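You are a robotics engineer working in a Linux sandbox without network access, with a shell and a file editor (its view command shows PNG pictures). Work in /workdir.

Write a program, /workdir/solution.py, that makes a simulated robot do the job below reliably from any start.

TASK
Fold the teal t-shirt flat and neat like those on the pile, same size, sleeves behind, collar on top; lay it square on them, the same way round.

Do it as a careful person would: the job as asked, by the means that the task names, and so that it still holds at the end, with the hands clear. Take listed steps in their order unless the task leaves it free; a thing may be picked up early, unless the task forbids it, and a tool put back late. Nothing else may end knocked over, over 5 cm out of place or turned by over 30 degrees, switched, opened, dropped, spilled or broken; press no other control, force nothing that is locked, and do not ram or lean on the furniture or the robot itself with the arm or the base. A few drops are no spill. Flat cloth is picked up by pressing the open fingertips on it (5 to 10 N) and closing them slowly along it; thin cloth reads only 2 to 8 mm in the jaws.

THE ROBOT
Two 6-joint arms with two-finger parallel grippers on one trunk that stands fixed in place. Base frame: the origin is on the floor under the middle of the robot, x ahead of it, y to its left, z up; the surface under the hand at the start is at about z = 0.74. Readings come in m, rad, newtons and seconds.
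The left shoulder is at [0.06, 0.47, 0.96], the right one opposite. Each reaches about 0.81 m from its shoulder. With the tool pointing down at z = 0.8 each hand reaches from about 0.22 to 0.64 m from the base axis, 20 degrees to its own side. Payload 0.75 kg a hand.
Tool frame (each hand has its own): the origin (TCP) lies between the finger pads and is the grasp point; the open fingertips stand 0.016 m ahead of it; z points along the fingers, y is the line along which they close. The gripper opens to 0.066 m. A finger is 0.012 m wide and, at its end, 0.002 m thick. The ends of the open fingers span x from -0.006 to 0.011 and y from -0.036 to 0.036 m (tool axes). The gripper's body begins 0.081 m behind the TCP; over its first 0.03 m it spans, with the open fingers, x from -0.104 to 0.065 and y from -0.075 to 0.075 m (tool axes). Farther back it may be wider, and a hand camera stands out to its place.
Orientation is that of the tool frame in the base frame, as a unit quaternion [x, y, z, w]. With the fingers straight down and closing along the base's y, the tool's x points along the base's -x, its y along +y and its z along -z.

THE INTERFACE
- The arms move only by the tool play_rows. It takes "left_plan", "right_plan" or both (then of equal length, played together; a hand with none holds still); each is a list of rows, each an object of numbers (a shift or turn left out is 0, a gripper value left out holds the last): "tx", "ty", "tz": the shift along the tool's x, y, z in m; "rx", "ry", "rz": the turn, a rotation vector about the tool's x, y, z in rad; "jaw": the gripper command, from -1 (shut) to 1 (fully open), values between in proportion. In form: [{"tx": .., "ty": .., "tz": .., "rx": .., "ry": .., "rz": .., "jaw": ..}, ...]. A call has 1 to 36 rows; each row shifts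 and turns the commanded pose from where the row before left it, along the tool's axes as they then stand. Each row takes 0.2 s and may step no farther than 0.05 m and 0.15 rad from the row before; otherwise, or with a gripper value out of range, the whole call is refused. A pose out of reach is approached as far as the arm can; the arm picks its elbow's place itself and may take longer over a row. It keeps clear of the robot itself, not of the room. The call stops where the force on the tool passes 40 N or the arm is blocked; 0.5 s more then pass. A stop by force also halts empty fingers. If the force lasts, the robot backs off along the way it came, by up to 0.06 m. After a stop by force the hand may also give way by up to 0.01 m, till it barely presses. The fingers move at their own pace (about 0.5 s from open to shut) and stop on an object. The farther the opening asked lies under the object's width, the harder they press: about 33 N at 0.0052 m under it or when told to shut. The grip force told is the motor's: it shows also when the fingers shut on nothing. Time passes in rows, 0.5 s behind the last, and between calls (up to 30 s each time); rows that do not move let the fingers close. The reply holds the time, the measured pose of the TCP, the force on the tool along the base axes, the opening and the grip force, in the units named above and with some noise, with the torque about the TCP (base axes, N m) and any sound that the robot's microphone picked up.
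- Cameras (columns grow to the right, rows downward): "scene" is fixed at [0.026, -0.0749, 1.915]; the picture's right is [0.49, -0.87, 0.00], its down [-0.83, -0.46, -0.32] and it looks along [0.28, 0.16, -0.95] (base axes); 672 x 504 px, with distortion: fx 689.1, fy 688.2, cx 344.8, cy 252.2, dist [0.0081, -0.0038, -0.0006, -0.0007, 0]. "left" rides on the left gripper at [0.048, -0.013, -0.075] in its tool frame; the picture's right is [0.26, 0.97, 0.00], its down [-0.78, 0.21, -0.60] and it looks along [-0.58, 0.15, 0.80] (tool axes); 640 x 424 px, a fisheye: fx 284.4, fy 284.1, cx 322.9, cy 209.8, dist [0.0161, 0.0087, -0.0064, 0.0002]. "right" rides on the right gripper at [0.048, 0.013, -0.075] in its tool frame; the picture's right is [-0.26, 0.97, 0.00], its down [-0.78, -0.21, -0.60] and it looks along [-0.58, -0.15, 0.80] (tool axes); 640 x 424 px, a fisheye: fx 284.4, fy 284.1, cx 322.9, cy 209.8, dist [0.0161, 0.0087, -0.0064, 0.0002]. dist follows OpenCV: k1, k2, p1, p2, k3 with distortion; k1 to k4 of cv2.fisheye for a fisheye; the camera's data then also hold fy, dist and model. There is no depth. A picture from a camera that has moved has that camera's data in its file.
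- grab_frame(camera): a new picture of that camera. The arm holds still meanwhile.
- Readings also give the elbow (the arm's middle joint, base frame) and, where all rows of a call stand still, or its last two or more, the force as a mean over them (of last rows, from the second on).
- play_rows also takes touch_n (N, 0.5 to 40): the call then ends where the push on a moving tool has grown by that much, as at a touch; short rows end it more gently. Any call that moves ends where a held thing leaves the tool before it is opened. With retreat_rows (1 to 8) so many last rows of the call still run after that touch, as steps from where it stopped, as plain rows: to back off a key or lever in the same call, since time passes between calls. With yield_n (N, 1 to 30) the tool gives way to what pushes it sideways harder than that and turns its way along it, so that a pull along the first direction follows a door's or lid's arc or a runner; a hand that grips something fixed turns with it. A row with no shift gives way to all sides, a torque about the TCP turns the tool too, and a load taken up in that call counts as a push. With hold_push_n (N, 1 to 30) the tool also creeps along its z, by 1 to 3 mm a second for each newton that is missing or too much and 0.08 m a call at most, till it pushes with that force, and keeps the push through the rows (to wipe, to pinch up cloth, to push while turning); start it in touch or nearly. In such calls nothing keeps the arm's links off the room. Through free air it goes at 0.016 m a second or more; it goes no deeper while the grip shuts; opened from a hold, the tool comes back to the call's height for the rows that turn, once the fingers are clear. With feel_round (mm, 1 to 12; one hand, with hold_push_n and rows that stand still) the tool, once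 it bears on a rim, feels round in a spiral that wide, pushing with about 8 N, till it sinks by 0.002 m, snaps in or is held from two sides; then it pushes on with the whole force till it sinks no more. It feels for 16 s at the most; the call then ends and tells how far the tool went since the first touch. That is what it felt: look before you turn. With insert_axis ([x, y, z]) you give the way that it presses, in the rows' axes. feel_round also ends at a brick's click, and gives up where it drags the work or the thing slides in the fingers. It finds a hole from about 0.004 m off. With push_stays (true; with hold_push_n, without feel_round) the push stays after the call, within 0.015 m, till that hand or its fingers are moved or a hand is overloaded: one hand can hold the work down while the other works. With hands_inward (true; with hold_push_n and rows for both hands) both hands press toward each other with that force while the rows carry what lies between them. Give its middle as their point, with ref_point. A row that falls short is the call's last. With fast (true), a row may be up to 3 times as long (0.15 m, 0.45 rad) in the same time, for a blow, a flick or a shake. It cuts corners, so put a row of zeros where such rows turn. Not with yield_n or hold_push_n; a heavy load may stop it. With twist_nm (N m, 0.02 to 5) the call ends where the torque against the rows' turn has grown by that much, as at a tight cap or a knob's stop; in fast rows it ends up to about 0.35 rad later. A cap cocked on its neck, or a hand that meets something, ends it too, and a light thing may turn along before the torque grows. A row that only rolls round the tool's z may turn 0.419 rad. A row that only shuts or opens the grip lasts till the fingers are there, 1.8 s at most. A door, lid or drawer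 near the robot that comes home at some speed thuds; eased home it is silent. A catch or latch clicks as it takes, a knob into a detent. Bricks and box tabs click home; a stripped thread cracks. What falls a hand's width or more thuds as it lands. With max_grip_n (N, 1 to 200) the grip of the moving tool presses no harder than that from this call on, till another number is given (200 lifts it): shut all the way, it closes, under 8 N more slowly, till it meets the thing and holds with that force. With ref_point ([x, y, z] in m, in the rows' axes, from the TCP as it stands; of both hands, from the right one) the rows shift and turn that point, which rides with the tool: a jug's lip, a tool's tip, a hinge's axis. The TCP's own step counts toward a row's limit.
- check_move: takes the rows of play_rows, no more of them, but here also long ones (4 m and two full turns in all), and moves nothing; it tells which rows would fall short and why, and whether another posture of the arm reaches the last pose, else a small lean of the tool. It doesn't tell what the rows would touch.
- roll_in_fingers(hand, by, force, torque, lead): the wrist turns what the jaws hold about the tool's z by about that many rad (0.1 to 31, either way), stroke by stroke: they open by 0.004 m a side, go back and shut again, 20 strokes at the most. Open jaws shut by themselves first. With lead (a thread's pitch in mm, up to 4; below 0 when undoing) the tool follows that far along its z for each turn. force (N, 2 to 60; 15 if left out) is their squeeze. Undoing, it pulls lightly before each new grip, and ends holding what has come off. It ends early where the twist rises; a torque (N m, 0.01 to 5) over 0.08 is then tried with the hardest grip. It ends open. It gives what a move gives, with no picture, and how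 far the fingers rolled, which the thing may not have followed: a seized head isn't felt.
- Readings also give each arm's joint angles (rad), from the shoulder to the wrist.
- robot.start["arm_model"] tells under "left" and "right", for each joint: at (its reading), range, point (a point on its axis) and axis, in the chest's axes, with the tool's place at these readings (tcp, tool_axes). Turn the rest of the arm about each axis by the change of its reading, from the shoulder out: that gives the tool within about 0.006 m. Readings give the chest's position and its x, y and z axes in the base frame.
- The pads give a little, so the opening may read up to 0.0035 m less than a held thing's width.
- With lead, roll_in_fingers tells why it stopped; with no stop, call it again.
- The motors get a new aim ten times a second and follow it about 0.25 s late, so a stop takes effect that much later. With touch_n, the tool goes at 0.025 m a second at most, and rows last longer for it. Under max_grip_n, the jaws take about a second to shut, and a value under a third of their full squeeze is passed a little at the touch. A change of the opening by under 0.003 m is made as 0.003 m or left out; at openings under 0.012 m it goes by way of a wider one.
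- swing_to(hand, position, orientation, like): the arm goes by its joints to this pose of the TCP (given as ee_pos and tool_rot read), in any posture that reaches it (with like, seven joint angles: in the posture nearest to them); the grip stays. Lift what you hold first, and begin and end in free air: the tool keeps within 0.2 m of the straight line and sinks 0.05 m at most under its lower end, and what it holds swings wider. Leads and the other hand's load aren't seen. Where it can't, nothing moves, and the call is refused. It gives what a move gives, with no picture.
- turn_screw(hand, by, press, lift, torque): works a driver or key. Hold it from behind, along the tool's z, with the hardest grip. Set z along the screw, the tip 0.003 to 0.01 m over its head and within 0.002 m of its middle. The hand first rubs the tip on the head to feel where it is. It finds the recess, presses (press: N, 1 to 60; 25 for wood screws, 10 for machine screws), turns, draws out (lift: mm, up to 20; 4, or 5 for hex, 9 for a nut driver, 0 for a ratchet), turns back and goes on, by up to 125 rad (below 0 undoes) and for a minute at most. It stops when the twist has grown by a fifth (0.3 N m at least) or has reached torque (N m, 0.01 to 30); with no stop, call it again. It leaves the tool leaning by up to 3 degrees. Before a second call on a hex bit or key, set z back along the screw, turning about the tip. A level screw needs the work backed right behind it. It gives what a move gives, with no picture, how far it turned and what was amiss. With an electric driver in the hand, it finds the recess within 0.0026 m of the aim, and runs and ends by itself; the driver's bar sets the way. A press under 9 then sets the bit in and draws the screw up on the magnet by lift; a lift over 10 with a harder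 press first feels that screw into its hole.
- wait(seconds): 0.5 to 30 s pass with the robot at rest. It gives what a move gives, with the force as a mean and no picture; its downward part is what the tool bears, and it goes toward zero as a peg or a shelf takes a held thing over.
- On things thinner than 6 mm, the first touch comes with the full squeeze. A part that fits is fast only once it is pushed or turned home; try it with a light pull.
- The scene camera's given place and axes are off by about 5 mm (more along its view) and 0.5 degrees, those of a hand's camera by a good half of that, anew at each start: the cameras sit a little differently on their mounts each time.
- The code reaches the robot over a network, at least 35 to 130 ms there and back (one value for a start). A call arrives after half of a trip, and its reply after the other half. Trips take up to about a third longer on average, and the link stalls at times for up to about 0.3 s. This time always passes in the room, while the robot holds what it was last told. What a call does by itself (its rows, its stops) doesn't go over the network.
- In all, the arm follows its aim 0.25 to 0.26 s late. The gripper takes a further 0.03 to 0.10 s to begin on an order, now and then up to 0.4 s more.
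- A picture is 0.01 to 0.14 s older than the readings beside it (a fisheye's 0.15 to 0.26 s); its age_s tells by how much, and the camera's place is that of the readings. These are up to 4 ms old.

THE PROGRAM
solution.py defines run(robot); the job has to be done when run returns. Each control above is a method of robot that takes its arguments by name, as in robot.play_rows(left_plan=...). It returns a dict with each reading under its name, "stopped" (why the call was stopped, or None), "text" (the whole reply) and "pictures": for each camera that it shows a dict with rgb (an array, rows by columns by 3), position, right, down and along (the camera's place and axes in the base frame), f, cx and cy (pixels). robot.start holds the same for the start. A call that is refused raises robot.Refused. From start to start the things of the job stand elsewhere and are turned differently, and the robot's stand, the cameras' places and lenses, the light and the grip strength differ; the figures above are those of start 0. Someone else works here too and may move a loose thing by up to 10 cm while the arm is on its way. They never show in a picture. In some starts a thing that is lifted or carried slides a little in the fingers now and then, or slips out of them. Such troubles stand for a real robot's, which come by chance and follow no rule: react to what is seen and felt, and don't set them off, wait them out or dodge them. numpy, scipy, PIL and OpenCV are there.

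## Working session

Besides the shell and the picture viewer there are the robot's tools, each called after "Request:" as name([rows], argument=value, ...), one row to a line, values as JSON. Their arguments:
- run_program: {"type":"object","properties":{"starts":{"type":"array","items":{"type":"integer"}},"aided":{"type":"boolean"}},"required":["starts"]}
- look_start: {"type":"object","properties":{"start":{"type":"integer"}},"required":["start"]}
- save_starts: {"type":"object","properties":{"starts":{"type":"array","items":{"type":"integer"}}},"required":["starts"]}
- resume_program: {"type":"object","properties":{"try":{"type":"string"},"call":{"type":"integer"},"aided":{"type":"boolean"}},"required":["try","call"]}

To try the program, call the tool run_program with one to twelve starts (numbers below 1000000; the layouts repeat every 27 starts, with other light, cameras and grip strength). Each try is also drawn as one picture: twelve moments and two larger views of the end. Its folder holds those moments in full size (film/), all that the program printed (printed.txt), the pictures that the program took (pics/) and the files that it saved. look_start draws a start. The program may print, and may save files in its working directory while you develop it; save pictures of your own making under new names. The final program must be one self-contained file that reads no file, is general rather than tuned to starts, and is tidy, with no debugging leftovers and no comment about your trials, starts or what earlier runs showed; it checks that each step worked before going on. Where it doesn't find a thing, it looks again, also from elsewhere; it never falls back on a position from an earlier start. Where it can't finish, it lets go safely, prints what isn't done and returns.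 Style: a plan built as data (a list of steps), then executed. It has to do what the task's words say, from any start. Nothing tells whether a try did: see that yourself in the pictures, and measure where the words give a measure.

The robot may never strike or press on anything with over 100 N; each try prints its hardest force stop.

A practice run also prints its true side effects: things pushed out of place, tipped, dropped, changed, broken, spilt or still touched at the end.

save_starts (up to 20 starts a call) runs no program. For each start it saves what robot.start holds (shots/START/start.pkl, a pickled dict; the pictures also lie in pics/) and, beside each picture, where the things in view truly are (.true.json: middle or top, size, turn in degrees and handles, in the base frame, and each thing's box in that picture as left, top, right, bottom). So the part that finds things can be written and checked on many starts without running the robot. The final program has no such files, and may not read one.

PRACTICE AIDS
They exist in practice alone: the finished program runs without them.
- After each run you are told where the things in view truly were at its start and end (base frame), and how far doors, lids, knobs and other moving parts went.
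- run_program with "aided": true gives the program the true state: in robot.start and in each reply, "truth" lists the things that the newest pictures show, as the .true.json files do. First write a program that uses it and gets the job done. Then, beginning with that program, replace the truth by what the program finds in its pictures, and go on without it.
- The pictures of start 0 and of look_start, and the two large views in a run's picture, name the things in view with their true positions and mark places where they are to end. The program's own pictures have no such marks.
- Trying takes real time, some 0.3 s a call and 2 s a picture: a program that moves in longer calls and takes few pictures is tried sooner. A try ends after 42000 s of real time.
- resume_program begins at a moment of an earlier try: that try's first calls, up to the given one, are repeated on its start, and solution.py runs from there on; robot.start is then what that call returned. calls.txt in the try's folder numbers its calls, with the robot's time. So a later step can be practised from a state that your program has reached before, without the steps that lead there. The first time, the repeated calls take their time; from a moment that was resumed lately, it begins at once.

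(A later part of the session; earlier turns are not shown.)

```bash
cd /workdir/dev && cat rig.py
```

```text
# ---------------------------------------------------------------- moving

class Trouble(Exception):
    """A step did not work out."""


XY, Z, HEADING, LEAN, OPENING, PUSH = slice(0, 2), 2, 3, slice(4, 6), 6, 7
PARTS = {"xy": XY, "height": Z, "heading": HEADING, "lean": LEAN, "opening": OPENING, "push": PUSH}
STIFFNESS = np.array([240.0, 240, 240, 130, 130, 100])   # of the joints, N m / rad
DOWN = np.diag([-1.0, 1.0, -1.0])


def pose(xy, height, heading=0.0, lean=(0.0, 0.0), opening=FULL_OPENING):
    """A hand's pose: the point between the fingertips, its height over the table, the heading
    (square to the closing line), the way and angle by which the fingers point off the vertical,
    the opening, and the downward push."""
    return np.array([*xy, height, heading, *lean, opening, 0.0], float)


def changed(p, **parts):
    p = p.copy()
    for name, value in parts.items():
        p[PARTS[name]] = value
    return p


def tool_axes(p):
    return turn([p[LEAN][1], -p[LEAN][0], 0]) @ turn([0, 0, p[HEADING]]) @ DOWN


def tips_from_tcp(axes):
    """From the TCP to the point between the fingertips, at the height of their lower corners."""
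    return TIP * axes[:, 2] + [0, 0, min(0.011 * axes[2, 0], -0.006 * axes[2, 0]) - TABLE]


def tcp_of(p):
    return p[:3] - tips_from_tcp(tool_axes(p))


def drawn_back(p, distance):
    """The pose moved back along the fingers."""
    return p - np.r_[distance * tool_axes(p)[:, 2], np.zeros(5)]


class Rig:
    """The robot, commanded in true poses: its joint and camera errors are allowed for."""

    def __init__(self, robot):
        self.robot, self.reading = robot, robot.start
        chest = np.array(robot.start["chest position"], float)
        self.chain = {h: Chain(robot.start["arm_model"][h], chest) for h in HANDS}
        self.errors = {"left": np.zeros(12), "right": np.zeros(12), "scene": np.zeros(6)}
        self.mount, self.command, self.at = {}, {}, {}
        for hand in HANDS:
            view = View(hand, robot.start["pictures"][hand])
            tcp, axes = self.read_pose(hand)
            self.mount[hand] = (axes.T @ (view.position - tcp), view.axes @ axes)
            self.at[hand] = pose((0, 0), 0)
            self.take_stock(hand)

    def read_pose(self, hand):
        return (np.array(self.reading[hand + "_ee_pos"], float),
                Rotation.from_quat(self.reading[hand + "_tool_rot"]).as_matrix())

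    def joints(self, hand):
        return np.array(self.reading[hand + "_joint angles"], float)[Chain.USED]

    def width(self, hand):
        return self.reading[hand + "_gripper_width"]

    def measured(self, hand):
        """The hand's true pose now."""
        tcp, axes = self.chain[hand].forward(self.joints(hand) + self.errors[hand][:6])
        off = axes[:2, 2]
        lean = off / (np.linalg.norm(off) + 1e-9) * np.arccos(np.clip(-axes[2, 2], -1, 1))
        heading = turn_of(turn([-lean[1], lean[0], 0]) @ axes @ DOWN)[2]
        heading += 2 * np.pi * np.round((self.at[hand][HEADING] - heading) / (2 * np.pi))
        return np.r_[tcp + tips_from_tcp(axes), heading, lean, self.width(hand), 0.0]

    def take_stock(self, hand):
        """Go on from where the hand is, after a move that was cut short."""
        self.command[hand] = (*self.read_pose(hand), self.joints(hand), np.zeros(6))
        self.at[hand] = changed(self.measured(hand), opening=self.at[hand][OPENING])

    def spare_reach(self, hand, p):
        """How much farther out from the shoulder the wrist could go."""
        wrist = tcp_of(p) - 0.2 * tool_axes(p)[:, 2] - self.chain[hand].shoulder
        out, up = np.hypot(wrist[0], wrist[1]), wrist[2]
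        if up < 0.094:
            return 0.302 + np.sqrt(max(0.09 - (up - 0.047) ** 2, 0)) - out
        return np.sqrt(max(0.606 ** 2 - up * up, 0)) - out

    def leaned(self, hand, p, along=None, spare=0.02):
        """The pose with the fingers leaned just enough to reach it, if need be only along one line."""
        way = p[XY] - self.chain[hand].shoulder[:2]
        if along is not None:
            way = unit(along) * (way @ unit(along))
        way = way / np.linalg.norm(way)
        tries = [changed(p, lean=p[LEAN] + way * angle) for angle in np.arange(0, 49, 1.5) * DEG]
        return max(tries, key=lambda t: min(self.spare_reach(hand, t), spare))

    def rows(self, hand, poses):
        """Rows for these poses. Each joint is led by as much as its friction makes it trail."""
        chain, offset = self.chain[hand], self.errors[hand][:6]
        (tcp, axes, joints, way), rows = self.command[hand], []
        for p in poses:
            goal = chain.inverse(tcp_of(p), tool_axes(p), joints + offset)
            if goal is None:
                raise Trouble(f"the {hand} hand cannot reach {np.round(p[XY], 2)}")
            lever = np.linalg.norm((tcp_of(p) - 0.2 * tool_axes(p)[:, 2] - chain.shoulder)[:2])
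            friction = np.array([0.13, 1.5 * lever, 0.42, 0.1, 0.17, 0.22]) * DEG
            sag = np.array([0, 0.73 - 2 * lever, -0.33, 0, 0.2, 0]) * DEG
            way = np.clip(way + 3 * (goal - offset - joints) / friction, -1, 1)
            joints = goal - offset
            give = -p[PUSH] * chain.solve(goal)[2][2] / STIFFNESS
            next_tcp, next_axes = chain.forward(joints + way * friction + sag + give)
            step = np.r_[axes.T @ (next_tcp - tcp), turn_of(axes.T @ next_axes),
                         np.clip(2 * p[OPENING] / FULL_OPENING - 1, -1, 1)]
            rows.append(dict(zip(("tx", "ty", "tz", "rx", "ry", "rz", "jaw"), step.tolist())))
            tcp, axes = next_tcp, next_axes
        return rows, (tcp, axes, joints, way)

    def play(self, paths, **options):
        """Play lists of poses, one row each; tells whether all rows ran in full."""
        count = max(len(path) for path in paths.values())
        for first in range(0, count, 36):
            parts = {h: (list(path) + [path[-1]] * count)[first:min(first + 36, count)]
                     for h, path in paths.items()}
            made = {h: self.rows(h, part) for h, part in parts.items()}
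            self.reading = self.robot.play_rows(**{h + "_plan": m[0] for h, m in made.items()}, **options)
            for hand, (_, command) in made.items():
                self.command[hand], self.at[hand] = command, parts[hand][-1]
            short = self.reading["stopped"] or "out of reach" in self.reading["text"]
            self.note(list(made), short)  # DEV
            if short:
                for hand in made:
                    self.take_stock(hand)
                return False
        return True

    def through(self, goals, speed, spin):
        """Rows along straight legs through each hand's goal poses, the hands keeping in step."""
        goals = {h: np.atleast_2d(g) for h, g in goals.items()}
        paths = {h: [self.at[h]] for h in goals}
        for leg in range(max(len(g) for g in goals.values())):
            steps = {h: g[min(leg, len(g) - 1)] - paths[h][-1] for h, g in goals.items()}
            seconds = max(max(np.linalg.norm(s[:3]) / speed, np.linalg.norm(s[3:6]) / spin,
                              abs(s[OPENING]) / 0.08, abs(s[PUSH]) / 15)
                          for s in steps.values())
            count = max(1, int(np.ceil(seconds / 0.2 - 0.05)))
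            for hand, step in steps.items():
                start = paths[hand][-1]
                paths[hand] += [start + step * k / count for k in range(1, count + 1)]
        return {h: path[1:] for h, path in paths.items()}

    def move(self, goals, speed=0.15, spin=0.55, **options):
        return self.play(self.through(goals, speed, spin), **options)

    def can_reach(self, hand, poses):
        """Whether the arm could go through these poses from where it is."""
        try:
            text = self.robot.check_move(**{hand + "_plan": self.rows(hand, poses)[0]})["text"]
        except (Trouble, self.robot.Refused) as e:
            say('   check', e)  # DEV
            return False
        say('   check', text[:300])  # DEV
        return "would fall short" not in text

    def place(self, view, errors=None):
        """The true place and axes of a picture's camera."""
        errors = self.errors[view.name] if errors is None else errors
        if view.name == "scene":
            return view.told[0] + errors[3:], view.told[1] @ turn(errors[:3])
        tcp, axes = self.chain[view.name].forward(view.joints + errors[:6])
        spot, look = self.mount[view.name]
        return tcp + axes @ (spot + errors[9:]), look @ turn(errors[6:9]) @ axes.T

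    def look(self, camera):
        if camera != "scene":
            self.reading = self.robot.wait(seconds=0.5)
        view = View(camera, self.robot.grab_frame(camera=camera)["pictures"][camera])
        if camera != "scene":
            spot, look = self.mount[camera]
            axes = view.axes.T @ look
            view.joints = self.chain[camera].inverse(view.position - axes @ spot, axes, self.joints(camera))
        view.position, view.axes = self.place(view)
        self.keep(view)  # DEV
        return view

    def parked(self, hand):
        return pose((0.32, 0.44 * SIDE[hand]), 0.20, -30 * DEG * SIDE[hand])

    def park(self):
        self.move({hand: self.parked(hand) for hand in HANDS})

    def view_from(self, hand, target, height, heading, tilt=0.0):
        """A picture of a place from a hand's camera, with the other hand out of the way."""
        back = (height + 0.09) * np.tan(18 * DEG + tilt) - 0.048 - 0.09 * np.sin(tilt)
        xy = np.asarray(target) - unit(heading) * back
        xy[0] = max(xy[0], 0.29 if height < 0.13 else 0.25)
        for _ in range(40):
            p = self.leaned(hand, pose(xy, height, heading, unit(heading) * tilt), spare=0.025)
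            if self.spare_reach(hand, p) > 0.024 and np.linalg.norm(p[LEAN]) < max(tilt + 5 * DEG, 20 * DEG):
                break
            xy = xy + (self.chain[hand].shoulder[:2] - xy) * 0.025
        self.move({hand: p, OTHER[hand]: self.parked(OTHER[hand])})
        return self.look(hand)


# ---------------------------------------------------------------- finding things

ERROR_SIZES = {"scene": np.r_[[0.4 * DEG] * 3, 0.004, 0.004, 0.008],
               "left": np.r_[np.array([1.5, 1, 1, 4, 3, 4, 0.3, 0.3, 0.3]) * DEG, [0.003] * 3]}
ERROR_SIZES["right"] = ERROR_SIZES["left"]


def fit_shape(shape, guess, leeway, points, first_gate=0.04):
    """The numbers with which an outline best runs through the points, and which points it meets."""
    guess, leeway = np.array(guess, float), np.array(leeway, float)
    numbers = guess
    for gate in np.geomspace(first_gate, 0.003, 16):
        miss = outside_by(shape(numbers), points)[0]
        weight = 1 / (1 + (miss / gate) ** 2) / 0.005
        slope = np.array([np.clip(outside_by(shape(numbers + 1e-4 * step), points)[0] - miss, -1e-4, 1e-4)
                          for step in np.diag(leeway)]) * weight / 1e-4
        numbers = numbers - leeway * np.linalg.solve(slope @ slope.T + np.eye(len(guess)),
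                                                     slope @ (miss * weight) + (numbers - guess) / leeway)
    return numbers, np.abs(outside_by(shape(numbers), points)[0]) < 0.005


def cut_off(polygon, beyond):
    """What is left of a polygon without the part where the linear measure is positive."""
    kept = []
    for a, b, far_a, far_b in zip(polygon, np.roll(polygon, -1, 0), beyond, np.roll(beyond, -1)):
        if far_a <= 0:
            kept.append(a)
        if far_a * far_b < 0:
            kept.append(a + (b - a) * far_a / (far_a - far_b))
    return np.array(kept)


# A shirt is told by: its frame, each side's width at the hem and at the shoulder, and where it begins.
WIDTHS, BEGIN = {"left": slice(3, 5), "right": slice(5, 7)}, 7
UNFOLDED = np.array([0.3, 0.3, 0.3, 0.3, -0.01])


def shirt_shape(numbers):
    outline = cut_off(SHIRT, numbers[BEGIN] - SHIRT[:, 0])
    for side in HANDS:
        low, high = numbers[WIDTHS[side]]
        outline = cut_off(outline, SIDE[side] * outline[:, 1] - low - (high - low) * outline[:, 0] / 0.335)
    return Frame(*numbers[:3]).to_base(outline)


def fit_shirt(guesses, points, first_gate=0.04):
    """The best of the fits from these guesses, and which points it meets."""
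    return max((fit_shape(shirt_shape, g, np.r_[0.1, 0.1, 0.3, np.where(np.isclose(g[3:], UNFOLDED), 1e-9, 0.01)],
                          points, first_gate) for g in guesses), key=lambda fit: fit[1].sum())


def other_cloth(views, shirt):
    """The middle of the largest patch of teal on the table that is not the shirt, or None."""
    grid = Frame(0.5, 0, 0).grid(0.35, 0.75, 0.01)
    seen = np.zeros(grid.shape[:2], np.float32)
    for view in views:
        at = np.argwhere(shown_at(view, colours(view.rgb)["teal"], grid, PILE_EDGE))
        spots = grid[tuple(at.T)]
        below = spots + (spots - view.position[:2]) * (PILE_EDGE - CLOTH) / (view.position[2] - PILE_EDGE)
        seen[tuple(at[outside_by(shirt_shape(shirt), below)[0] > 0.02].T)] += 1
    share = cv2.GaussianBlur(np.sqrt(seen), (0, 0), 5)
    return grid[np.unravel_index(share.argmax(), share.shape)] if share.max() > 0.25 else None


def fit_folded(views, near, top):
    """The frame of a folded shirt that lies print up around a place, or None."""
    grid = Frame(*near, 0).grid(0.17, 0.17, 0.002)
    yellow, red = (grid[np.any([shown_at(v, colours(v.rgb)[colour], grid, top) for v in views], 0)]
                   for colour in ("yellow", "red"))
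    if len(yellow) < 100 or len(red) < 30:
        return None
    yellow, red = np.median(yellow, 0), np.median(red, 0)
    heading = np.arctan2(*(yellow - red)[::-1]) - 33 * DEG
    guess = np.r_[Frame(*yellow, heading).to_base((0.038, -0.013)), heading]
    points = edge_points(views, 0.02, top - 0.022)
    numbers, met = fit_shape(lambda n: Frame(*n).to_base(FOLDED), guess, (0.01, 0.01, 0.1),
                             points[np.linalg.norm(points - guess[:2], axis=1) < 0.14], 0.02)
    return Frame(*numbers) if met.sum() > 15 else None


def calibrate(rig, views, shirt):
    """Fit the joint and camera errors, and the shirt's place, to pictures of the open shirt."""
    names = ("scene", "left", "right")
    cuts = np.cumsum([len(ERROR_SIZES[n]) for n in names])
    sizes = np.concatenate([ERROR_SIZES[n] for n in names] + [[1.0] * 3])
    slots = dict(zip(names + ("shirt",), np.split(np.arange(len(sizes)), cuts)))
    seen = [(view, view.rays(cloth_edges(view)[0])) for view in views]

    def landed(x, view, rays):
        points, reach = meet_level(*rig.place(view, x[slots[view.name]]), rays, CLOTH)
        return Frame(*x[-3:]).to_own(points), reach

    x = np.concatenate([rig.errors[n] for n in names] + [shirt.numbers()])
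    for gate in np.geomspace(0.04, 0.004, 18):
        curvature, gradient, misses = np.eye(len(x)), np.r_[(x / sizes)[:-3], 0, 0, 0], []
        for view, rays in seen:
            if len(rays) < 20:
                continue
            points, reach = landed(x, view, rays)
            miss, normal = outside_by(SHIRT, points)
            weight = min(1, np.sqrt(60 / len(rays))) / (0.001 + reach / view.focal[0]) / (1 + (miss / gate) ** 2)
            slope = np.zeros((len(x), len(rays)))
            for k in np.r_[slots[view.name], slots["shirt"]]:
                moved = landed(x + 1e-4 * sizes * (np.arange(len(x)) == k), view, rays)[0]
                slope[k] = ((moved - points) * normal).sum(1) * weight / 1e-4
            curvature += slope @ slope.T
            gradient += slope @ (miss * weight)
            misses.append(np.abs(miss[np.abs(miss) < 0.02]))
        x = x - np.linalg.solve(curvature, gradient) * sizes
    rig.errors.update({name: x[slots[name]] for name in names})
    for hand in HANDS:
        rig.at[hand] = changed(rig.measured(hand), opening=rig.at[hand][OPENING])
    for view in views:
        view.position, view.axes = rig.place(view)
    return Frame(*x[-3:]), np.median(np.concatenate(misses))
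```

```bash
cd /workdir/dev && cat job.py | head -420
```

```text
# ---------------------------------------------------------------- the job

FOLD_WIDTHS = (0.074, 0.080)   # from the shirt's middle line to the fold of a side, at the hem and the shoulder
HEM_X = 0.305                  # the hem lies here while the sides are folded
MEETING = (0.37, -0.095, 5 * DEG)    # the pile lies here, in reach of both hands, while the shirt is laid on it
WAITING = (0.37, 0.11, 168 * DEG)    # the middle of the folded shirt before that
CUFF_GRIP, CORNER_GRIP = (0.2605, 0.197), (0.016, 0.1185)
# Looks at the open shirt that calibrate the arms: place on the shirt, height, heading, tilt.
SURVEY = ([((0.12, 0.06), 0.24, 0, 0), ((0.24, 0.08), 0.22, -80, 0)],
          [((0.26, 0.16), 0.10, 0, 0), ((0.33, 0.05), 0.10, -35, 30), ((0.27, 0.15), 0.12, -130, 0),
           ((0.06, 0.10), 0.12, -90, 0), ((0.02, -0.09), 0.09, -60, 25), ((0.2, 0.15), 0.14, 40, 0)])


class Job:
    """What is known of the shirt and the pile, and the steps that work on them."""

    def __init__(self, robot):
        self.rig = Rig(robot)
        self.shirt = None       # its numbers, as shirt_shape takes them
        self.pile = None        # frame of the pile's top shirt
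        self.home = None        # where the pile lay before it was drawn near
        self.carrier = None     # the hand on the pile's side
        self.views = []         # the pictures in which the shirt was last measured

    @property
    def frame(self):
        return Frame(*self.shirt[:3])

    # ---- seeing

    def off_pile(self, points):
        return outside_by(self.pile.to_base(FOLDED), points)[0]

    def clearance(self, outline):
        return min(self.off_pile(outline).min(), outside_by(outline, self.pile.to_base(FOLDED))[0].min())

    def shirt_edges(self, views):
        """Points on the table where these pictures show an edge of cloth that is not the pile's."""
        flat, high = edge_points(views), edge_points(views, base=PILE_EDGE)
        u, v = self.frame.to_own(flat).T
        doubled = (u < 0.33) & (np.where(v > 0, *(self.shirt[WIDTHS[h]][0] for h in HANDS)) < 0.2)
        points = np.where(doubled[:, None], edge_points(views, 0.022 if self.shirt[BEGIN] > 0 else 0.012), flat)
        return points[(np.minimum(self.off_pile(flat), self.off_pile(high)) > 0.015) & (np.hypot(u - 0.18, v) < 0.42)]

    def shift_at(self, spot, points, radius, leeway):
        """How far the outline around a spot lies from its measured place, and how many points say so."""
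        outline = shirt_shape(self.shirt) - spot
        shift, met = fit_shape(lambda n: Frame(*(spot + n[:2]), n[2]).to_base(outline), np.zeros(3),
                               (leeway, leeway, 0.03), points[np.linalg.norm(points - spot, axis=1) < radius], radius / 4)
        return shift[:2], met.sum()

    def measure(self, expected):
        """Look at the shirt from both sides and from above, and fit the shape it is expected to have."""
        tag('look')  # DEV
        self.shirt = np.array(expected, float)
        middle = self.frame.to_base((max(0.2, (expected[BEGIN] + 0.35) / 2), 0))
        self.views = [self.rig.view_from(h, middle + (0, SIDE[h] * 0.07), 0.22, -SIDE[h] * 80 * DEG) for h in HANDS]
        self.rig.park()
        self.views.append(self.rig.look("scene"))
        points = self.shirt_edges(self.views)
        shifts = [(0, 0), (0.07, 0), (-0.07, 0), (0, 0.07), (0, -0.07)]
        self.shirt, met = fit_shirt([expected + np.r_[s, np.zeros(6)] for s in shifts], points)
        say('found', show(self.frame), (self.shirt[3:] * 1000).round(0), met.sum(), len(points))  # DEV
        if met.sum() < 50:
            raise Trouble("the shirt does not have the shape it should have")

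    def find_pile(self, near):
        for heading in (70, -70, 0):
            self.pile_views = [self.rig.view_from(self.carrier, near, 0.22, a * DEG) for a in (0, heading)]
            pile = fit_folded(self.pile_views, near, TABLE + PILE_HEIGHT)
            if pile is not None:
                self.pile = pile
                say('pile', show(pile))  # DEV
                return
        raise Trouble("the pile was not found")

    def survey(self):
        rig = self.rig
        tag('survey')  # DEV
        rig.park()
        guesses = [np.r_[x, y, a, UNFOLDED] for x in (0.22, 0.32) for y in (-0.12, 0, 0.12) for a in (-0.2, 0.2)]
        views = [rig.look("scene")]
        shirt, met = fit_shirt(guesses, edge_points(views))
        if met.sum() < 60:
            views += [rig.view_from(h, (0.42, SIDE[h] * 0.1), 0.24, 0.0) for h in HANDS]
            shirt, met = fit_shirt(guesses, edge_points(views))
        if met.sum() < 60:
            raise Trouble("the open shirt was not found")
        frame = Frame(*shirt[:3])
        for stage in SURVEY:
            for hand in HANDS:
                views += [rig.view_from(hand, frame.to_base((u, SIDE[hand] * v)), height,
                                        SIDE[hand] * heading * DEG, tilt * DEG)
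                          for (u, v), height, heading, tilt in stage]
            rig.park()
            frame, miss = calibrate(rig, views, frame)
        self.shirt, around = np.r_[frame.numbers(), UNFOLDED], [rig.look(c) for c in ("scene", *HANDS)]
        moved = fit_shirt([self.shirt], edge_points(around[:1]))[0] - self.shirt
        say('calibrated', show(frame), miss, moved[:3])  # DEV
        if miss > 0.0015 or np.linalg.norm(moved[:2]) > 0.005:
            raise Trouble("the pictures of the shirt do not agree")
        self.views, near = views, other_cloth(around, self.shirt)
        if near is None:
            around += [rig.view_from(h, (0.55, SIDE[h] * 0.45), 0.24, 0.0) for h in HANDS]
            near = other_cloth(around, self.shirt)
        if near is None:
            raise Trouble("the pile was not found")
        self.carrier = "left" if near[1] > 0 else "right"
        tag('pile')  # DEV
        self.find_pile(near)
        rig.park()

    # ---- touching

    def go(self, goals, speed=0.15):
        if not self.rig.move(goals, speed):
            raise Trouble("a move was cut short")

    def hover(self, goals):
        """Bring the hands over their goals and see that the shirt still lies where it was measured."""
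        tag('over')  # DEV
        self.go({h: changed(drawn_back(p, 0.085), opening=FULL_OPENING) for h, p in goals.items()})
        points = self.shirt_edges([self.rig.look(h) for h in goals])
        shift, met = self.shift_at(np.mean([p[XY] for p in goals.values()], 0), points, 0.25, 0.03)
        still = np.sum(np.abs(outside_by(shirt_shape(self.shirt), points)[0]) < 0.008)
        say('hover', still, met, len(points), (shift * 1000).round(1))  # DEV
        if still < max(12, 0.7 * met):
            raise Trouble("the shirt is not where it was")
        return points

    def press(self, goals, force, clear=0.028):
        rig = self.rig
        self.go({h: drawn_back(p, clear) for h, p in goals.items()})
        tag('down')  # DEV
        self.go({h: [p, changed(p, push=force)] for h, p in goals.items()}, 0.03)
        self.go({h: changed(rig.at[h], height=min(rig.at[h][Z], rig.measured(h)[Z])) for h in goals}, 0.03)

    def pinch(self, grips, force=6.0, thickness=0.002, tilt=0.0, roll=3 * DEG):
        """Take edges of the shirt: one fingertip presses on it and the other slides in from the table.
        Each grip is: the place on the shirt, the way out over the edge, the hand's heading, its opening."""
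        rig, frame = self.rig, self.frame

        def hand_pose(hand, inner):
            _, out, heading, opening = grips[hand]
            out, heading = unit(frame.heading + out), frame.heading + heading
            p = pose(inner + out * opening / 2, thickness, heading, unit(heading) * tilt - out * roll, opening)
            return rig.leaned(hand, p, heading if len(grips) > 1 else None, 0.015)

        inner = {h: frame.to_base(grip[0]) for h, grip in grips.items()}
        points = self.hover({h: hand_pose(h, inner[h]) for h in grips})
        for hand, spot in inner.items():
            inner[hand] = spot + self.shift_at(spot, points, 0.06, 0.003)[0]
            say('aim', hand, (frame.axes @ (inner[hand] - spot) * 1000).round(1))  # DEV
        self.press({h: hand_pose(h, inner[h]) for h in grips}, force)
        peek(self, 'down', grips)  # DEV
        tag('close')  # DEV
        paths = {}
        for hand, (_, out, _, opening) in grips.items():
            wide = rig.at[hand]
            shut = changed(wide, xy=inner[hand] + unit(frame.heading + out) * 0.002, opening=0,
                           height=wide[Z] - np.sin(roll) * opening / 2)
            paths[hand] = [wide + (shut - wide) * f for f in np.linspace(0, 1 - 0.013 / opening, 5)[1:]] + [shut] * 3
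        rig.play(paths)
        peek(self, 'close', grips)  # DEV
        self.check_grips(grips)
        return inner

    def check_grips(self, hands):
        for hand in hands:
            if self.rig.width(hand) < 0.0006:
                raise Trouble(f"the {hand} hand has no cloth")

    def release(self, ways, opening):
        """Open the hands and stroke the edges that they held down flat, each by its own shift."""
        rig, paths = self.rig, {}
        tag('open')  # DEV
        for hand, way in ways.items():
            held = rig.at[hand]
            opened = changed(held, xy=held[XY] + way / np.linalg.norm(way) * 0.01, opening=opening)
            stroked = changed(opened, xy=opened[XY] + way, height=held[Z] + 0.004)
            paths[hand] = [rig.leaned(hand, p, spare=0.01) for p in (opened, opened, stroked)]
        rig.move(paths, 0.05)
        self.withdraw(ways)

    def withdraw(self, hands):
        tag('up')  # DEV
        paths = {}
        for hand in hands:
            p = changed(self.rig.at[hand], push=0)
            paths[hand] = [self.rig.leaned(hand, drawn_back(changed(p, height=p[Z] + up), back), spare=0.01)
                           for back, up in ((0.03, 0.01), (0.1, 0.02))]
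        self.rig.move(paths)

    def let_go(self):
        """Put down whatever the hands hold, and take them away."""
        rig = self.rig
        low = [h for h in HANDS if rig.at[h][OPENING] < 0.01 or rig.at[h][Z] < 0.08]
        if low:
            rig.move({h: changed(rig.at[h], push=0, height=min(rig.at[h][Z], self.floor(rig.at[h][XY], 0.02, 0.1)))
                      for h in low}, 0.08)
            rig.move({h: changed(rig.at[h], opening=max(0.03, rig.at[h][OPENING])) for h in low})
            self.withdraw(low)
        rig.park()

    def floor(self, xy, height, margin, over_pile=PILE_HEIGHT + 0.018):
        """A height for the fingertips, raised where the pile is within the margin."""
        near = np.clip(1 - (self.off_pile(xy)[0] - margin) / 0.03, 0, 1) if self.pile else 1.0
        return max(height, near * over_pile)

    # ---- the steps

    def slide(self):
        """Press on the open shirt with both hands and slide it to where its sides can be taken."""
        rig, away = self.rig, -SIDE[self.carrier]
        for _ in range(3):
            frame = self.frame
            offsets = np.arange(max(0.0, min(away * frame.origin[1], 0.09)), 0.16, 0.005)
            clear = [y for y in offsets if self.clearance(Frame(HEM_X, away * y, 0).to_base(SHIRT)) > 0.036]
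            goal = Frame(HEM_X, away * (clear or [0.16])[0], 0)
            if (np.all(np.abs(goal.numbers() - frame.numbers()) < (0.014, 0.016, 4 * DEG))
                    and (not clear or self.clearance(frame.to_base(SHIRT)) > 0.022)):
                return

            def on_shirt(hand, share, lean=0.0):
                now = frame.toward(goal, share)
                heading = now.heading - SIDE[hand] * 35 * DEG
                return pose(now.to_base((0.2, SIDE[hand] * (0.095 + 0.003 * share))), 0.002,
                            heading, unit(heading) * lean)

            lean = {h: max(np.linalg.norm(rig.leaned(h, p, p[HEADING], 0.025)[LEAN])
                           for p in (on_shirt(h, f) for f in (0, 0.5, 1))) for h in HANDS}
            goals = {h: on_shirt(h, 0, lean[h]) for h in HANDS}
            self.hover(goals)
            self.press(goals, 6.0)
            tag('slide')  # DEV
            self.go({h: [changed(on_shirt(h, f, lean[h]), height=rig.at[h][Z], push=6.0)
                         for f in (0.25, 0.5, 0.75, 1)] for h in HANDS}, 0.07)
            self.withdraw(HANDS)
            self.measure(np.r_[goal.numbers(), UNFOLDED])
        raise Trouble("the shirt does not slide into place")

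    def folding_place(self, side):
        """Where the shirt has to lie for the hands to reach through the fold of a side, clear of the pile."""
        sign = SIDE[side]
        body = SHIRT[[0, 1, -2, -1]]
        places = [Frame(HEM_X + 0.008 * t, sign * (0.035 - 0.047 * t), sign * 4 * DEG * t) for t in np.linspace(0, 1, 6)]
        return next((f for f in places if side != self.carrier or self.clearance(f.to_base(body)) > 0.012), places[-1])

    def fold_side(self, next_to_pile, k=1.1, end=0.016, wipe=0.001, allowance=0.012, widths=FOLD_WIDTHS):
        """Take a cuff and the hem's corner, and fold that side over the shirt's back."""
        rig = self.rig
        side = self.carrier if next_to_pile else OTHER[self.carrier]
        sign, cuff, corner = SIDE[side], side, OTHER[side]
        spots = {cuff: np.multiply(CUFF_GRIP, (1, sign)), corner: np.multiply(CORNER_GRIP, (1, sign))}
        headings = {cuff: -sign * 2 * DEG, corner: sign * 45 * DEG}
        openings = {cuff: 0.03, corner: 0.034}
        frame, goal = self.frame, self.folding_place(side)
        say('goal', show(goal))  # DEV
        self.pinch({h: (spots[h], headings[h] + sign * np.pi / 2, headings[h], openings[h]) for h in HANDS})

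        def over_pile(hand, p):
            height = self.floor(p[XY], p[Z], 0.05, 0.085) if hand == cuff else self.floor(p[XY], p[Z], 0.012)
            return changed(p, xy=p[XY] - sign * goal.axes[1] * 0.25 * (height - p[Z]), height=height)

        tag('drag')  # DEV
        self.go({h: [rig.leaned(h, over_pile(h, changed(rig.at[h], xy=now.to_base(spots[h]), height=0.014, push=0,
                                                        heading=now.heading + headings[h])), spare=0.015)
                     for now in (frame.toward(goal, f) for f in np.linspace(0, 1, 7))] for h in HANDS}, 0.08)
        self.check_grips(HANDS)
        self.shirt[:3] = goal.numbers()
        points = self.shirt_edges([rig.look(c) for c in ("scene", *HANDS)])
        points = points[sign * goal.to_own(points)[:, 1] < 0.04]
        self.shirt[:3], met = fit_shape(lambda n: shirt_shape(np.r_[n, self.shirt[3:]]), goal.numbers(),
                                        (0.01, 0.01, 0.05), points, 0.02)
        now = self.frame
        say('dragged', show(now), met.sum(), len(points))  # DEV
        probe(self, 'drag')  # DEV

        paths = {h: [] for h in HANDS}
        hinge = Frame(*now.to_base((0, sign * (widths[0] + allowance / 2))),
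                      now.heading + sign * np.arctan2(widths[1] - widths[0], 0.335))
        for hand in HANDS:
            start, (u, v) = rig.at[hand], hinge.to_own(now.to_base(spots[hand]))
            for share in np.arange(1, 13) / 12:
                angle = np.pi * share
                p = changed(start, height=(k if hand == corner else 0.8) * abs(v) * np.sin(angle) + 0.012 + (end - 0.012) * share,
                            lean=start[LEAN] * (1 - share), xy=hinge.to_base((u, v * np.cos(angle))))
                if hand == corner:
                    p[HEADING] -= sign * 70 * DEG * share
                    p[LEAN] += unit(now.heading + sign * 70 * DEG) * 35 * DEG * share
                paths[hand].append(rig.leaned(hand, over_pile(hand, p) if share < 0.5 else p, spare=0.015))
        tag('arc')  # DEV
        self.go(paths, 0.12)
        self.check_grips(HANDS)
        probe(self, 'arc')  # DEV
        self.release({cuff: -sign * now.axes[1] * 0.02, corner: -sign * now.axes[1] * wipe}, 0.022)
        probe(self, 'open')  # DEV
        expected = self.shirt.copy()
        expected[WIDTHS[side]] = widths
        self.measure(expected)

    def fold_in_half(self, inset=0.014, opening=0.028, hem_end=0.33, wipe=0.025, roll=8, least=0.036, lean=18):
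        """Take the hem with both hands and lay it on the shoulders."""
        rig, frame, top = self.rig, self.frame, 0.16
        spots = {h: (inset, SIDE[h] * max(least, self.shirt[WIDTHS[h]][0] - 0.024)) for h in HANDS}
        self.pinch({h: (spots[h], np.pi, SIDE[h] * np.pi / 2, opening) for h in HANDS}, 7.0, 0.003, -lean * DEG, roll * DEG)
        tag('lift')  # DEV
        self.go({h: [changed(rig.at[h], push=0, height=0.015),
                     changed(rig.at[h], push=0, xy=frame.to_base((0.29 - frame.origin[0], spots[h][1])), height=top)]
                 for h in HANDS}, 0.1)
        self.check_grips(HANDS)
        self.shirt[:2] = frame.to_base((0.19 - frame.origin[0], 0))
        points = self.shirt_edges([rig.look(c) for c in ("scene", *HANDS)])
        u, v = self.frame.to_own(points).T
        points = points[(u > 0.23) & (np.abs(v) < 0.14)]
        self.shirt[:3], met = fit_shape(lambda n: shirt_shape(np.r_[n, self.shirt[3:]]), self.shirt[:3],
                                        (0.05, 0.005, 0.01), points)
        now = self.frame
        say('lifted', show(now), met.sum(), len(points))  # DEV
        probe(self, 'lift')  # DEV
        widening = {h: np.diff(self.shirt[WIDTHS[h]])[0] for h in HANDS}
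        paths = {}
        for hand in HANDS:
            start = rig.at[hand]
            end = now.to_base((hem_end - inset, spots[hand][1] + (widening["left"] - widening["right"]) / 2))
            paths[hand] = [rig.leaned(hand, changed(start, xy=start[XY] + (end - start[XY]) * np.sin(angle),
                                                    height=0.025 + (top - 0.025) * np.cos(angle) ** 1.3), spare=0.015)
                           for angle in np.linspace(0, 89.9, 9)[1:] * DEG]
        tag('lay')  # DEV
        self.go(paths, 0.12)
        self.check_grips(HANDS)
        probe(self, 'arc')  # DEV
        self.release({h: now.axes[0] * wipe for h in HANDS}, 0.026)
        probe(self, 'open')  # DEV
        self.measure(np.r_[self.shirt[:BEGIN], 0.18])

    def width_at(self, u):
        return {h: np.interp(u, (0, 0.335), self.shirt[WIDTHS[h]]) for h in HANDS}

    def turn_round(self):
        """Press on the folded shirt, slide it aside and turn it so that its fold lies away from the robot."""
        rig, hand, width = self.rig, OTHER[self.carrier], self.width_at(0.26)
        middle = np.array([(self.shirt[BEGIN] + 0.35) / 2, (width["left"] - width["right"]) / 2])
        start, goal = Frame(*self.frame.to_base(middle), self.frame.heading), self.place(WAITING)
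        heading = np.arctan2(*(start.origin - rig.chain[hand].shoulder[:2])[::-1]) - SIDE[hand] * 10 * DEG
        goals = {hand: rig.leaned(hand, pose(start.origin, 0.004, heading), heading)}
        self.hover(goals)
        self.press(goals, 5.0)
        tag('shove')  # DEV
        there = changed(rig.at[hand], xy=goal.origin, lean=(0, 0))
        self.go({hand: [there, changed(there, heading=heading + goal.heading - start.heading)]}, 0.07)
        self.withdraw([hand])
        self.measure(np.r_[goal.to_base(-middle), goal.heading, self.shirt[3:]])
        probe(self, 'round')  # DEV

    def place(self, numbers):
        """A frame that is given for a pile on the robot's right, mirrored if the pile is on its left."""
        return Frame(*np.multiply(numbers, (1, -SIDE[self.carrier], -SIDE[self.carrier])))

    def slide_pile(self, goal, top, force):
        """Press on the middle of the pile and slide it to a place."""
        rig, hand = self.rig, self.carrier
        path = [pose(now.origin, top, now.heading - SIDE[hand] * 10 * DEG)
                for now in (self.pile.toward(goal, share) for share in np.linspace(0, 1, 9))]
        path = [rig.leaned(hand, p, p[HEADING]) for p in path]
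        tag('topile')  # DEV
        self.go({hand: drawn_back(path[0], 0.09)})
        self.press({hand: path[0]}, force, 0.035)
        tag('slide')  # DEV
        self.go({hand: [changed(p, height=rig.at[hand][Z], push=force) for p in path[1:]]}, 0.07)
        self.withdraw([hand])

    def fetch_pile(self):
        """Draw the pile to where both hands can reach it."""
        tag('pile')  # DEV
        self.find_pile(self.pile.origin)
        self.home, goal = self.pile, self.place(MEETING)
        self.slide_pile(goal, PILE_HEIGHT - 0.002, 8.0)
        tag('pile')  # DEV
        self.find_pile(goal.origin)
        pprobe(self, 'fetch')  # DEV
        self.rig.park()

    def lay_on_pile(self, inset=0.018, drag=0.03, wipe=0.015, dip=0.015):
        """Take the fold with both hands and turn the shirt over onto the pile."""
        rig, frame, fold, pile = self.rig, self.frame, self.shirt[BEGIN], self.pile
        width, length = self.width_at(fold), 0.352 - fold
        hanging, back = length - inset, SIDE[self.carrier] * np.pi
        middle = (width["left"] - width["right"]) / 2
        apart = max(0.044, (width["left"] + width["right"]) / 2 - 0.026)
        self.pinch({h: ((fold + inset, middle - SIDE[h] * apart), np.pi, back + SIDE[h] * np.pi / 2, inset + 0.018)
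                    for h in HANDS}, 8.0, 0.004, -16 * DEG, 6 * DEG)
        taken = Frame(*frame.to_base((fold + inset, middle)), frame.heading + back)

        def carry(way):
            self.go({h: [rig.leaned(h, pose(place.to_base((u, SIDE[h] * apart)), height,
                                            place.heading + SIDE[h] * np.pi / 2,
                                            -SIDE[h] * place.axes[1] * 16 * DEG, 0), spare=0.015)
                         for place, u, height in way] for h in HANDS}, 0.1)
            self.check_grips(HANDS)

        high, end = PILE_HEIGHT + hanging + 0.035, inset - length / 2 + 0.005
        far = end + hanging + drag
        tag('lift')  # DEV
        carry([(taken, 0, 0.02), (taken, -0.02, 0.1), (taken, -0.02, high), (pile, far, high)])
        peek(self, 'hang', HANDS + ('scene',)); pprobe(self, 'hang')  # DEV
        tag('lay')  # DEV
        carry([(pile, far + (end - far) * np.sin(a), PILE_HEIGHT + 0.018 + (hanging - 0.015 - dip) * np.cos(a) ** 1.2)
               for a in np.linspace(0, 89.9, 9) * DEG])
        self.release({h: -pile.axes[0] * wipe for h in HANDS}, 0.026)
        tag('mid')  # DEV
        self.look_at_stack(pile)

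    def look_at_stack(self, pile):
        views = [self.rig.view_from(self.carrier, pile.origin, 0.24, pile.heading + a * DEG) for a in (0, -70, 70)]
        laid = fit_folded(views, pile.origin, TABLE + PILE_HEIGHT + 0.025)
        say('laid', laid and (pile.to_own(laid.origin), np.degrees(laid.heading - pile.heading)))  # DEV
        pprobe(self, 'laid')  # DEV
```

```bash
cd /workdir/dev && tail -n 12 job.py && cat devlib.py && cat e21.py && cat build.py && cat endv.py && cat bias.py
```

```text
        views = [self.rig.view_from(self.carrier, pile.origin, 0.24, pile.heading + a * DEG) for a in (0, -70, 70)]
        laid = fit_folded(views, pile.origin, TABLE + PILE_HEIGHT + 0.025)
        say('laid', laid and (pile.to_own(laid.origin), np.degrees(laid.heading - pile.heading)))  # DEV
        pprobe(self, 'laid')  # DEV

    def return_pile(self):
        self.slide_pile(self.home, PILE_HEIGHT + 0.007, 8.0)
        self.pile = self.home
        say('pile', show(self.pile))  # DEV
        tag('end')  # DEV
        self.look_at_stack(self.pile)
        self.rig.park()

import time, pickle, os, sys
np.set_printoptions(precision=3, suppress=True, linewidth=220)
T0=time.time(); TAG=['']; NP=[0]; LOGF=open('log.txt','w',buffering=1)
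def say(*a): print(*a,file=LOGF)
def _note(s,hands,short):
    L=s.reading
    for h in hands:
        m=s.measured(h); d=m-s.at[h]
        say(f"{TAG[0]:8s} t={L['clock']:.0f}/{time.time()-T0:.0f} {h[0]} xy={m[:2]} h={m[2]*1000:.1f} a={np.degrees(m[3:6]).round(0)} d={(d[:3]*1000).round(1)} F={L[h+'_contact_force']} w={m[6]*1000:.1f} g={L[h+'_grip_force']:.0f}")
    extra=[l for l in L['text'].split('\n') if not l.startswith(('left_','right_','clock','chest','pictures','truth','left joints','right joints','stops so'))]
    if extra: say('     |',' | '.join(extra)[:400])
def _keep(s,view):
    NP[0]+=1; view.tag=TAG[0]; view.at={h:s.at[h].copy() for h in HANDS}
    pickle.dump(view.__dict__,open(f'v{NP[0]:03d}_{TAG[0]}_{view.name}.pkl','wb'))
Rig.note=_note; Rig.keep=_keep
def tag(t): TAG[0]=t
def truth(rig,name=''):
    r=rig.robot.grab_frame(camera='scene')
    v=View('scene',r['pictures']['scene']); v.position,v.axes=rig.place(v); tag(name); rig.keep(v)
    for t in r.get('truth',[]):
        if t['name']=='teal t-shirt':
            say('   TRUTH',name,{k:v for k,v in t.items() if k not in('box','name','corners')})
            o=np.array(t['own_corners']); h=(o[0]+o[1])/2; d=np.array(t['neck'])-h; say('   TRUE FRAME',h[:2],np.degrees(np.arctan2(d[1],d[0])).round(1))
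            return t
def which(robot):
    p=np.array(robot.start['pictures']['scene']['position'])
    return min(STARTS,key=lambda i:np.linalg.norm(p-STARTS[i]))
def snap(rig,name,**more):
    """state for resuming"""
    pickle.dump(dict(errors=rig.errors,mount=rig.mount,command=rig.command,at=rig.at,chain={h:c.__dict__ for h,c in rig.chain.items()},clock=rig.reading['clock'],**more),open(f'snap_{name}.pkl','wb'))
    say('SNAP',name,rig.reading['clock'])
def show(f): return f'({f.origin[0]:.3f},{f.origin[1]:.3f},{np.degrees(f.heading):.1f})'
def restore(robot):
    import base64
    S=pickle.loads(base64.b64decode(SNAP)); rig=Rig.__new__(Rig); rig.robot=robot
    rig.errors,rig.mount,rig.command,rig.at=S['errors'],S['mount'],S['command'],S['at']; rig.chain={}
    for h,d in S['chain'].items(): rig.chain[h]=Chain.__new__(Chain); rig.chain[h].__dict__=d
    rig.reading=robot.wait(seconds=0.5)
    return rig,S
PEEK={'hang','lay','laid'}
def peek(job,name,cams):
    if name in PEEK:
        t=TAG[0]; tag(name)
        for c in cams: job.rig.look(c)
        tag(t)
def watch(job,k):
    rig=job.rig; t=TAG[0]; tag('watch')
    if k==0: rig.move({'left':pose((0.42,0.27),0.10,-90*DEG,unit(-90*DEG)*45*DEG)})
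    else: rig.move({'left':rig.leaned('left',pose((0.36,max(-0.1,job.pile.origin[1]+0.3)),0.12,-80*DEG,unit(-70*DEG)*50*DEG))})
    tag(t)
def save(job,name):
    snap(job.rig,name,shirt=job.shirt,pile=job.pile.numbers(),carrier=job.carrier,home=job.home and job.home.numbers())
def load_job(robot):
    job=Job.__new__(Job); job.rig,S=restore(robot); job.shirt=S['shirt']; job.pile=Frame(*S['pile']); job.carrier=S['carrier']; job.views=[]; job.home=Frame(*S['home']) if S.get('home') is not None else None
    return job
def execute(job,plan):
    import traceback
    for name,step,kw in plan:
        for attempt in range(3):
            say('=====',name,attempt,kw)
            try:
                step(job,**kw); break
            except (Trouble,job.rig.robot.Refused) as e:
                say('TROUBLE',e); print('TROUBLE',name,e); job.let_go()
                if job.pile is not None:
                    try: job.measure(job.shirt)
                    except Trouble as e: say('TROUBLE',e); return
            except Exception:
                say(traceback.format_exc()); raise
        else: return
        truth(job.rig,name); save(job,name)

def probe(job,name):
    r=job.rig.robot.grab_frame(camera='scene')
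    for t in r.get('truth',[]):
        if t['name']=='teal t-shirt':
            P=np.array(t['own_corners']+[t['neck']]); Q=np.c_[job.frame.to_own(P[:,:2]),P[:,2]-0.74]
            say('PROBE',name,' '.join('(%d,%d,%d)'%tuple(q*1000) for q in Q),'top',round((t['top_z']-0.74)*1000))

def pprobe(job,name):
    r=job.rig.robot.grab_frame(camera='right'); T=r.get('truth',[])
    ps=[t for t in T if t['name'].startswith('folded')]
    F=job.pile
    if ps:
        t=max(ps,key=lambda t:t['centre'][2]); F=Frame(*t['centre'][:2],np.radians(t['yaw']+90))
    for t in T:
        if t['name']=='teal t-shirt':
            P=np.array(t['own_corners']+[t['neck'],t['centre']]); Q=np.c_[F.to_own(P[:,:2]),P[:,2]-0.78]
            say('PPROBE',name,show(F),len(ps),' '.join('(%d,%d,%d)'%tuple(q*1000) for q in Q),'top',round((t['top_z']-0.78)*1000))


def run(robot):
    st=which(robot); job=Job(robot)
    W={'a':(0.062,0.082),'b':(0.054,0.084),'c':(0.046,0.084)}
    L={'n':dict(drag=0.03,dip=0.015),'d':dict(drag=0.06,dip=0.035)}
    w,l={0:'an',1:'bn',3:'cn',14:'ad',18:'bd',26:'cd',9:'an',21:'bn',4:'cn',7:'ad',12:'bd',22:'cd'}[st]
    say('VARIANT',w,l); fl=dict(widths=W[w])
    execute(job,[('survey',Job.survey,{}),('slide',Job.slide,{}),('flap1',Job.fold_side,dict(next_to_pile=True,**fl)),('flap2',Job.fold_side,dict(next_to_pile=False,**fl)),('half',Job.fold_in_half,{}),
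      ('round',Job.turn_round,{}),('fetch',Job.fetch_pile,{}),('onpile',Job.lay_on_pile,L[l]),('back',Job.return_pile,{})])
import sys,glob,pickle,os,base64
st={}
for d in glob.glob('/workdir/shots/*'):
    st[int(os.path.basename(d))]=[round(float(x),4) for x in pickle.load(open(d+'/start.pkl','rb'))['pictures']['scene']['position']]
fs=[f for f in sys.argv[1:] if f.endswith('.py')]; sn=[f for f in sys.argv[1:] if f.endswith('.pkl')]
open('/workdir/solution.py','w').write(''.join(open('/workdir/dev/'+f).read() for f in fs)+f'\nSTARTS={st}\n'+(f'SNAP={base64.b64encode(open(sn[0],"rb").read())}\n' if sn else ''))
"""endv.py which dirs: top views of the end in the true pile frame (which: indices like 012)"""
exec(open('/workdir/dev/pl.py').read().replace("open('core","open('/workdir/dev/core").replace("open('rig","open('/workdir/dev/rig").split("if __name__")[0])
ims=[]; N=6
for d in sys.argv[2:]:
    l=[x for x in open(d+'/log.txt') if x.startswith('PPROBE laid')]
    if not l: continue
    x,y,a=eval(l[-1].split()[2]); F=Frame(x,y,np.radians(a)); fs=sorted(glob.glob(d+'/v*_end_right.pkl'))[-3:] or sorted(glob.glob(d+'/v*_mid_right.pkl'))[-3:]
    for k in sys.argv[1]:
        im=rect(lv(fs[int(k)]),F,0.797,res=0.00085)[:294,:294].copy(); P=((0.125-FOLDED[:,::-1])/0.00085).astype(np.int32); cv2.polylines(im,[P],True,(0,0,255),1); cv2.putText(im,d.split('/')[-1],(3,14),0,0.5,(0,0,255)); ims.append(im)
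while len(ims)%N: ims.append(ims[0]*0)
cv2.imwrite('/workdir/pics/e.png',np.vstack([np.hstack(ims[i:i+N]) for i in range(0,len(ims),N)]))
import re,glob,sys,numpy as np
np.set_printoptions(precision=1,suppress=True,linewidth=200)
def parse(f):
    R=[]
    for l in open(f):
        m=re.match(r'(\S*)\s+t=(\d+)/\d+ (\w) xy=\[(.*?)\] h=(\S+) a=\[(.*?)\] d=\[(.*?)\] F=\[(.*?)\] w=(\S+)',l)
        if m: R.append(dict(tag=m[1],t=int(m[2]),hand=m[3],xy=np.array(m[4].split(),float),h=float(m[5]),d=np.array(m[7].split(),float),F=np.array(m[8].split(','),float),w=float(m[9])))
    return R
if __name__=='__main__':
  for f in sorted(glob.glob(sys.argv[1]+'_start*/log.txt')):
    R=parse(f); print(f)
    for h in 'lr':
        Q=[r for r in R if r['hand']==h]
        free=np.array([r['d'] for r in Q if r['tag'] in('survey','look','pile')]); 
        early=np.array([r['d'] for r in Q if r['tag'] in('survey',)])
        pre=[(Q[i-2]['d'],Q[i-1]['d'],Q[i+1]['d'],Q[i+1]['F'][2],Q[i+1]['h']) for i in range(2,len(Q)-1) if Q[i]['tag']=='down' and Q[i-1]['tag']!='down']
        print('  ',h,'survey',early.mean(0),'all',free.mean(0),free.std(0),'| hover z',np.array([p[0][2] for p in pre]),'pre z',np.array([p[1][2] for p in pre]),'Fz',np.array([p[3] for p in pre]))
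```

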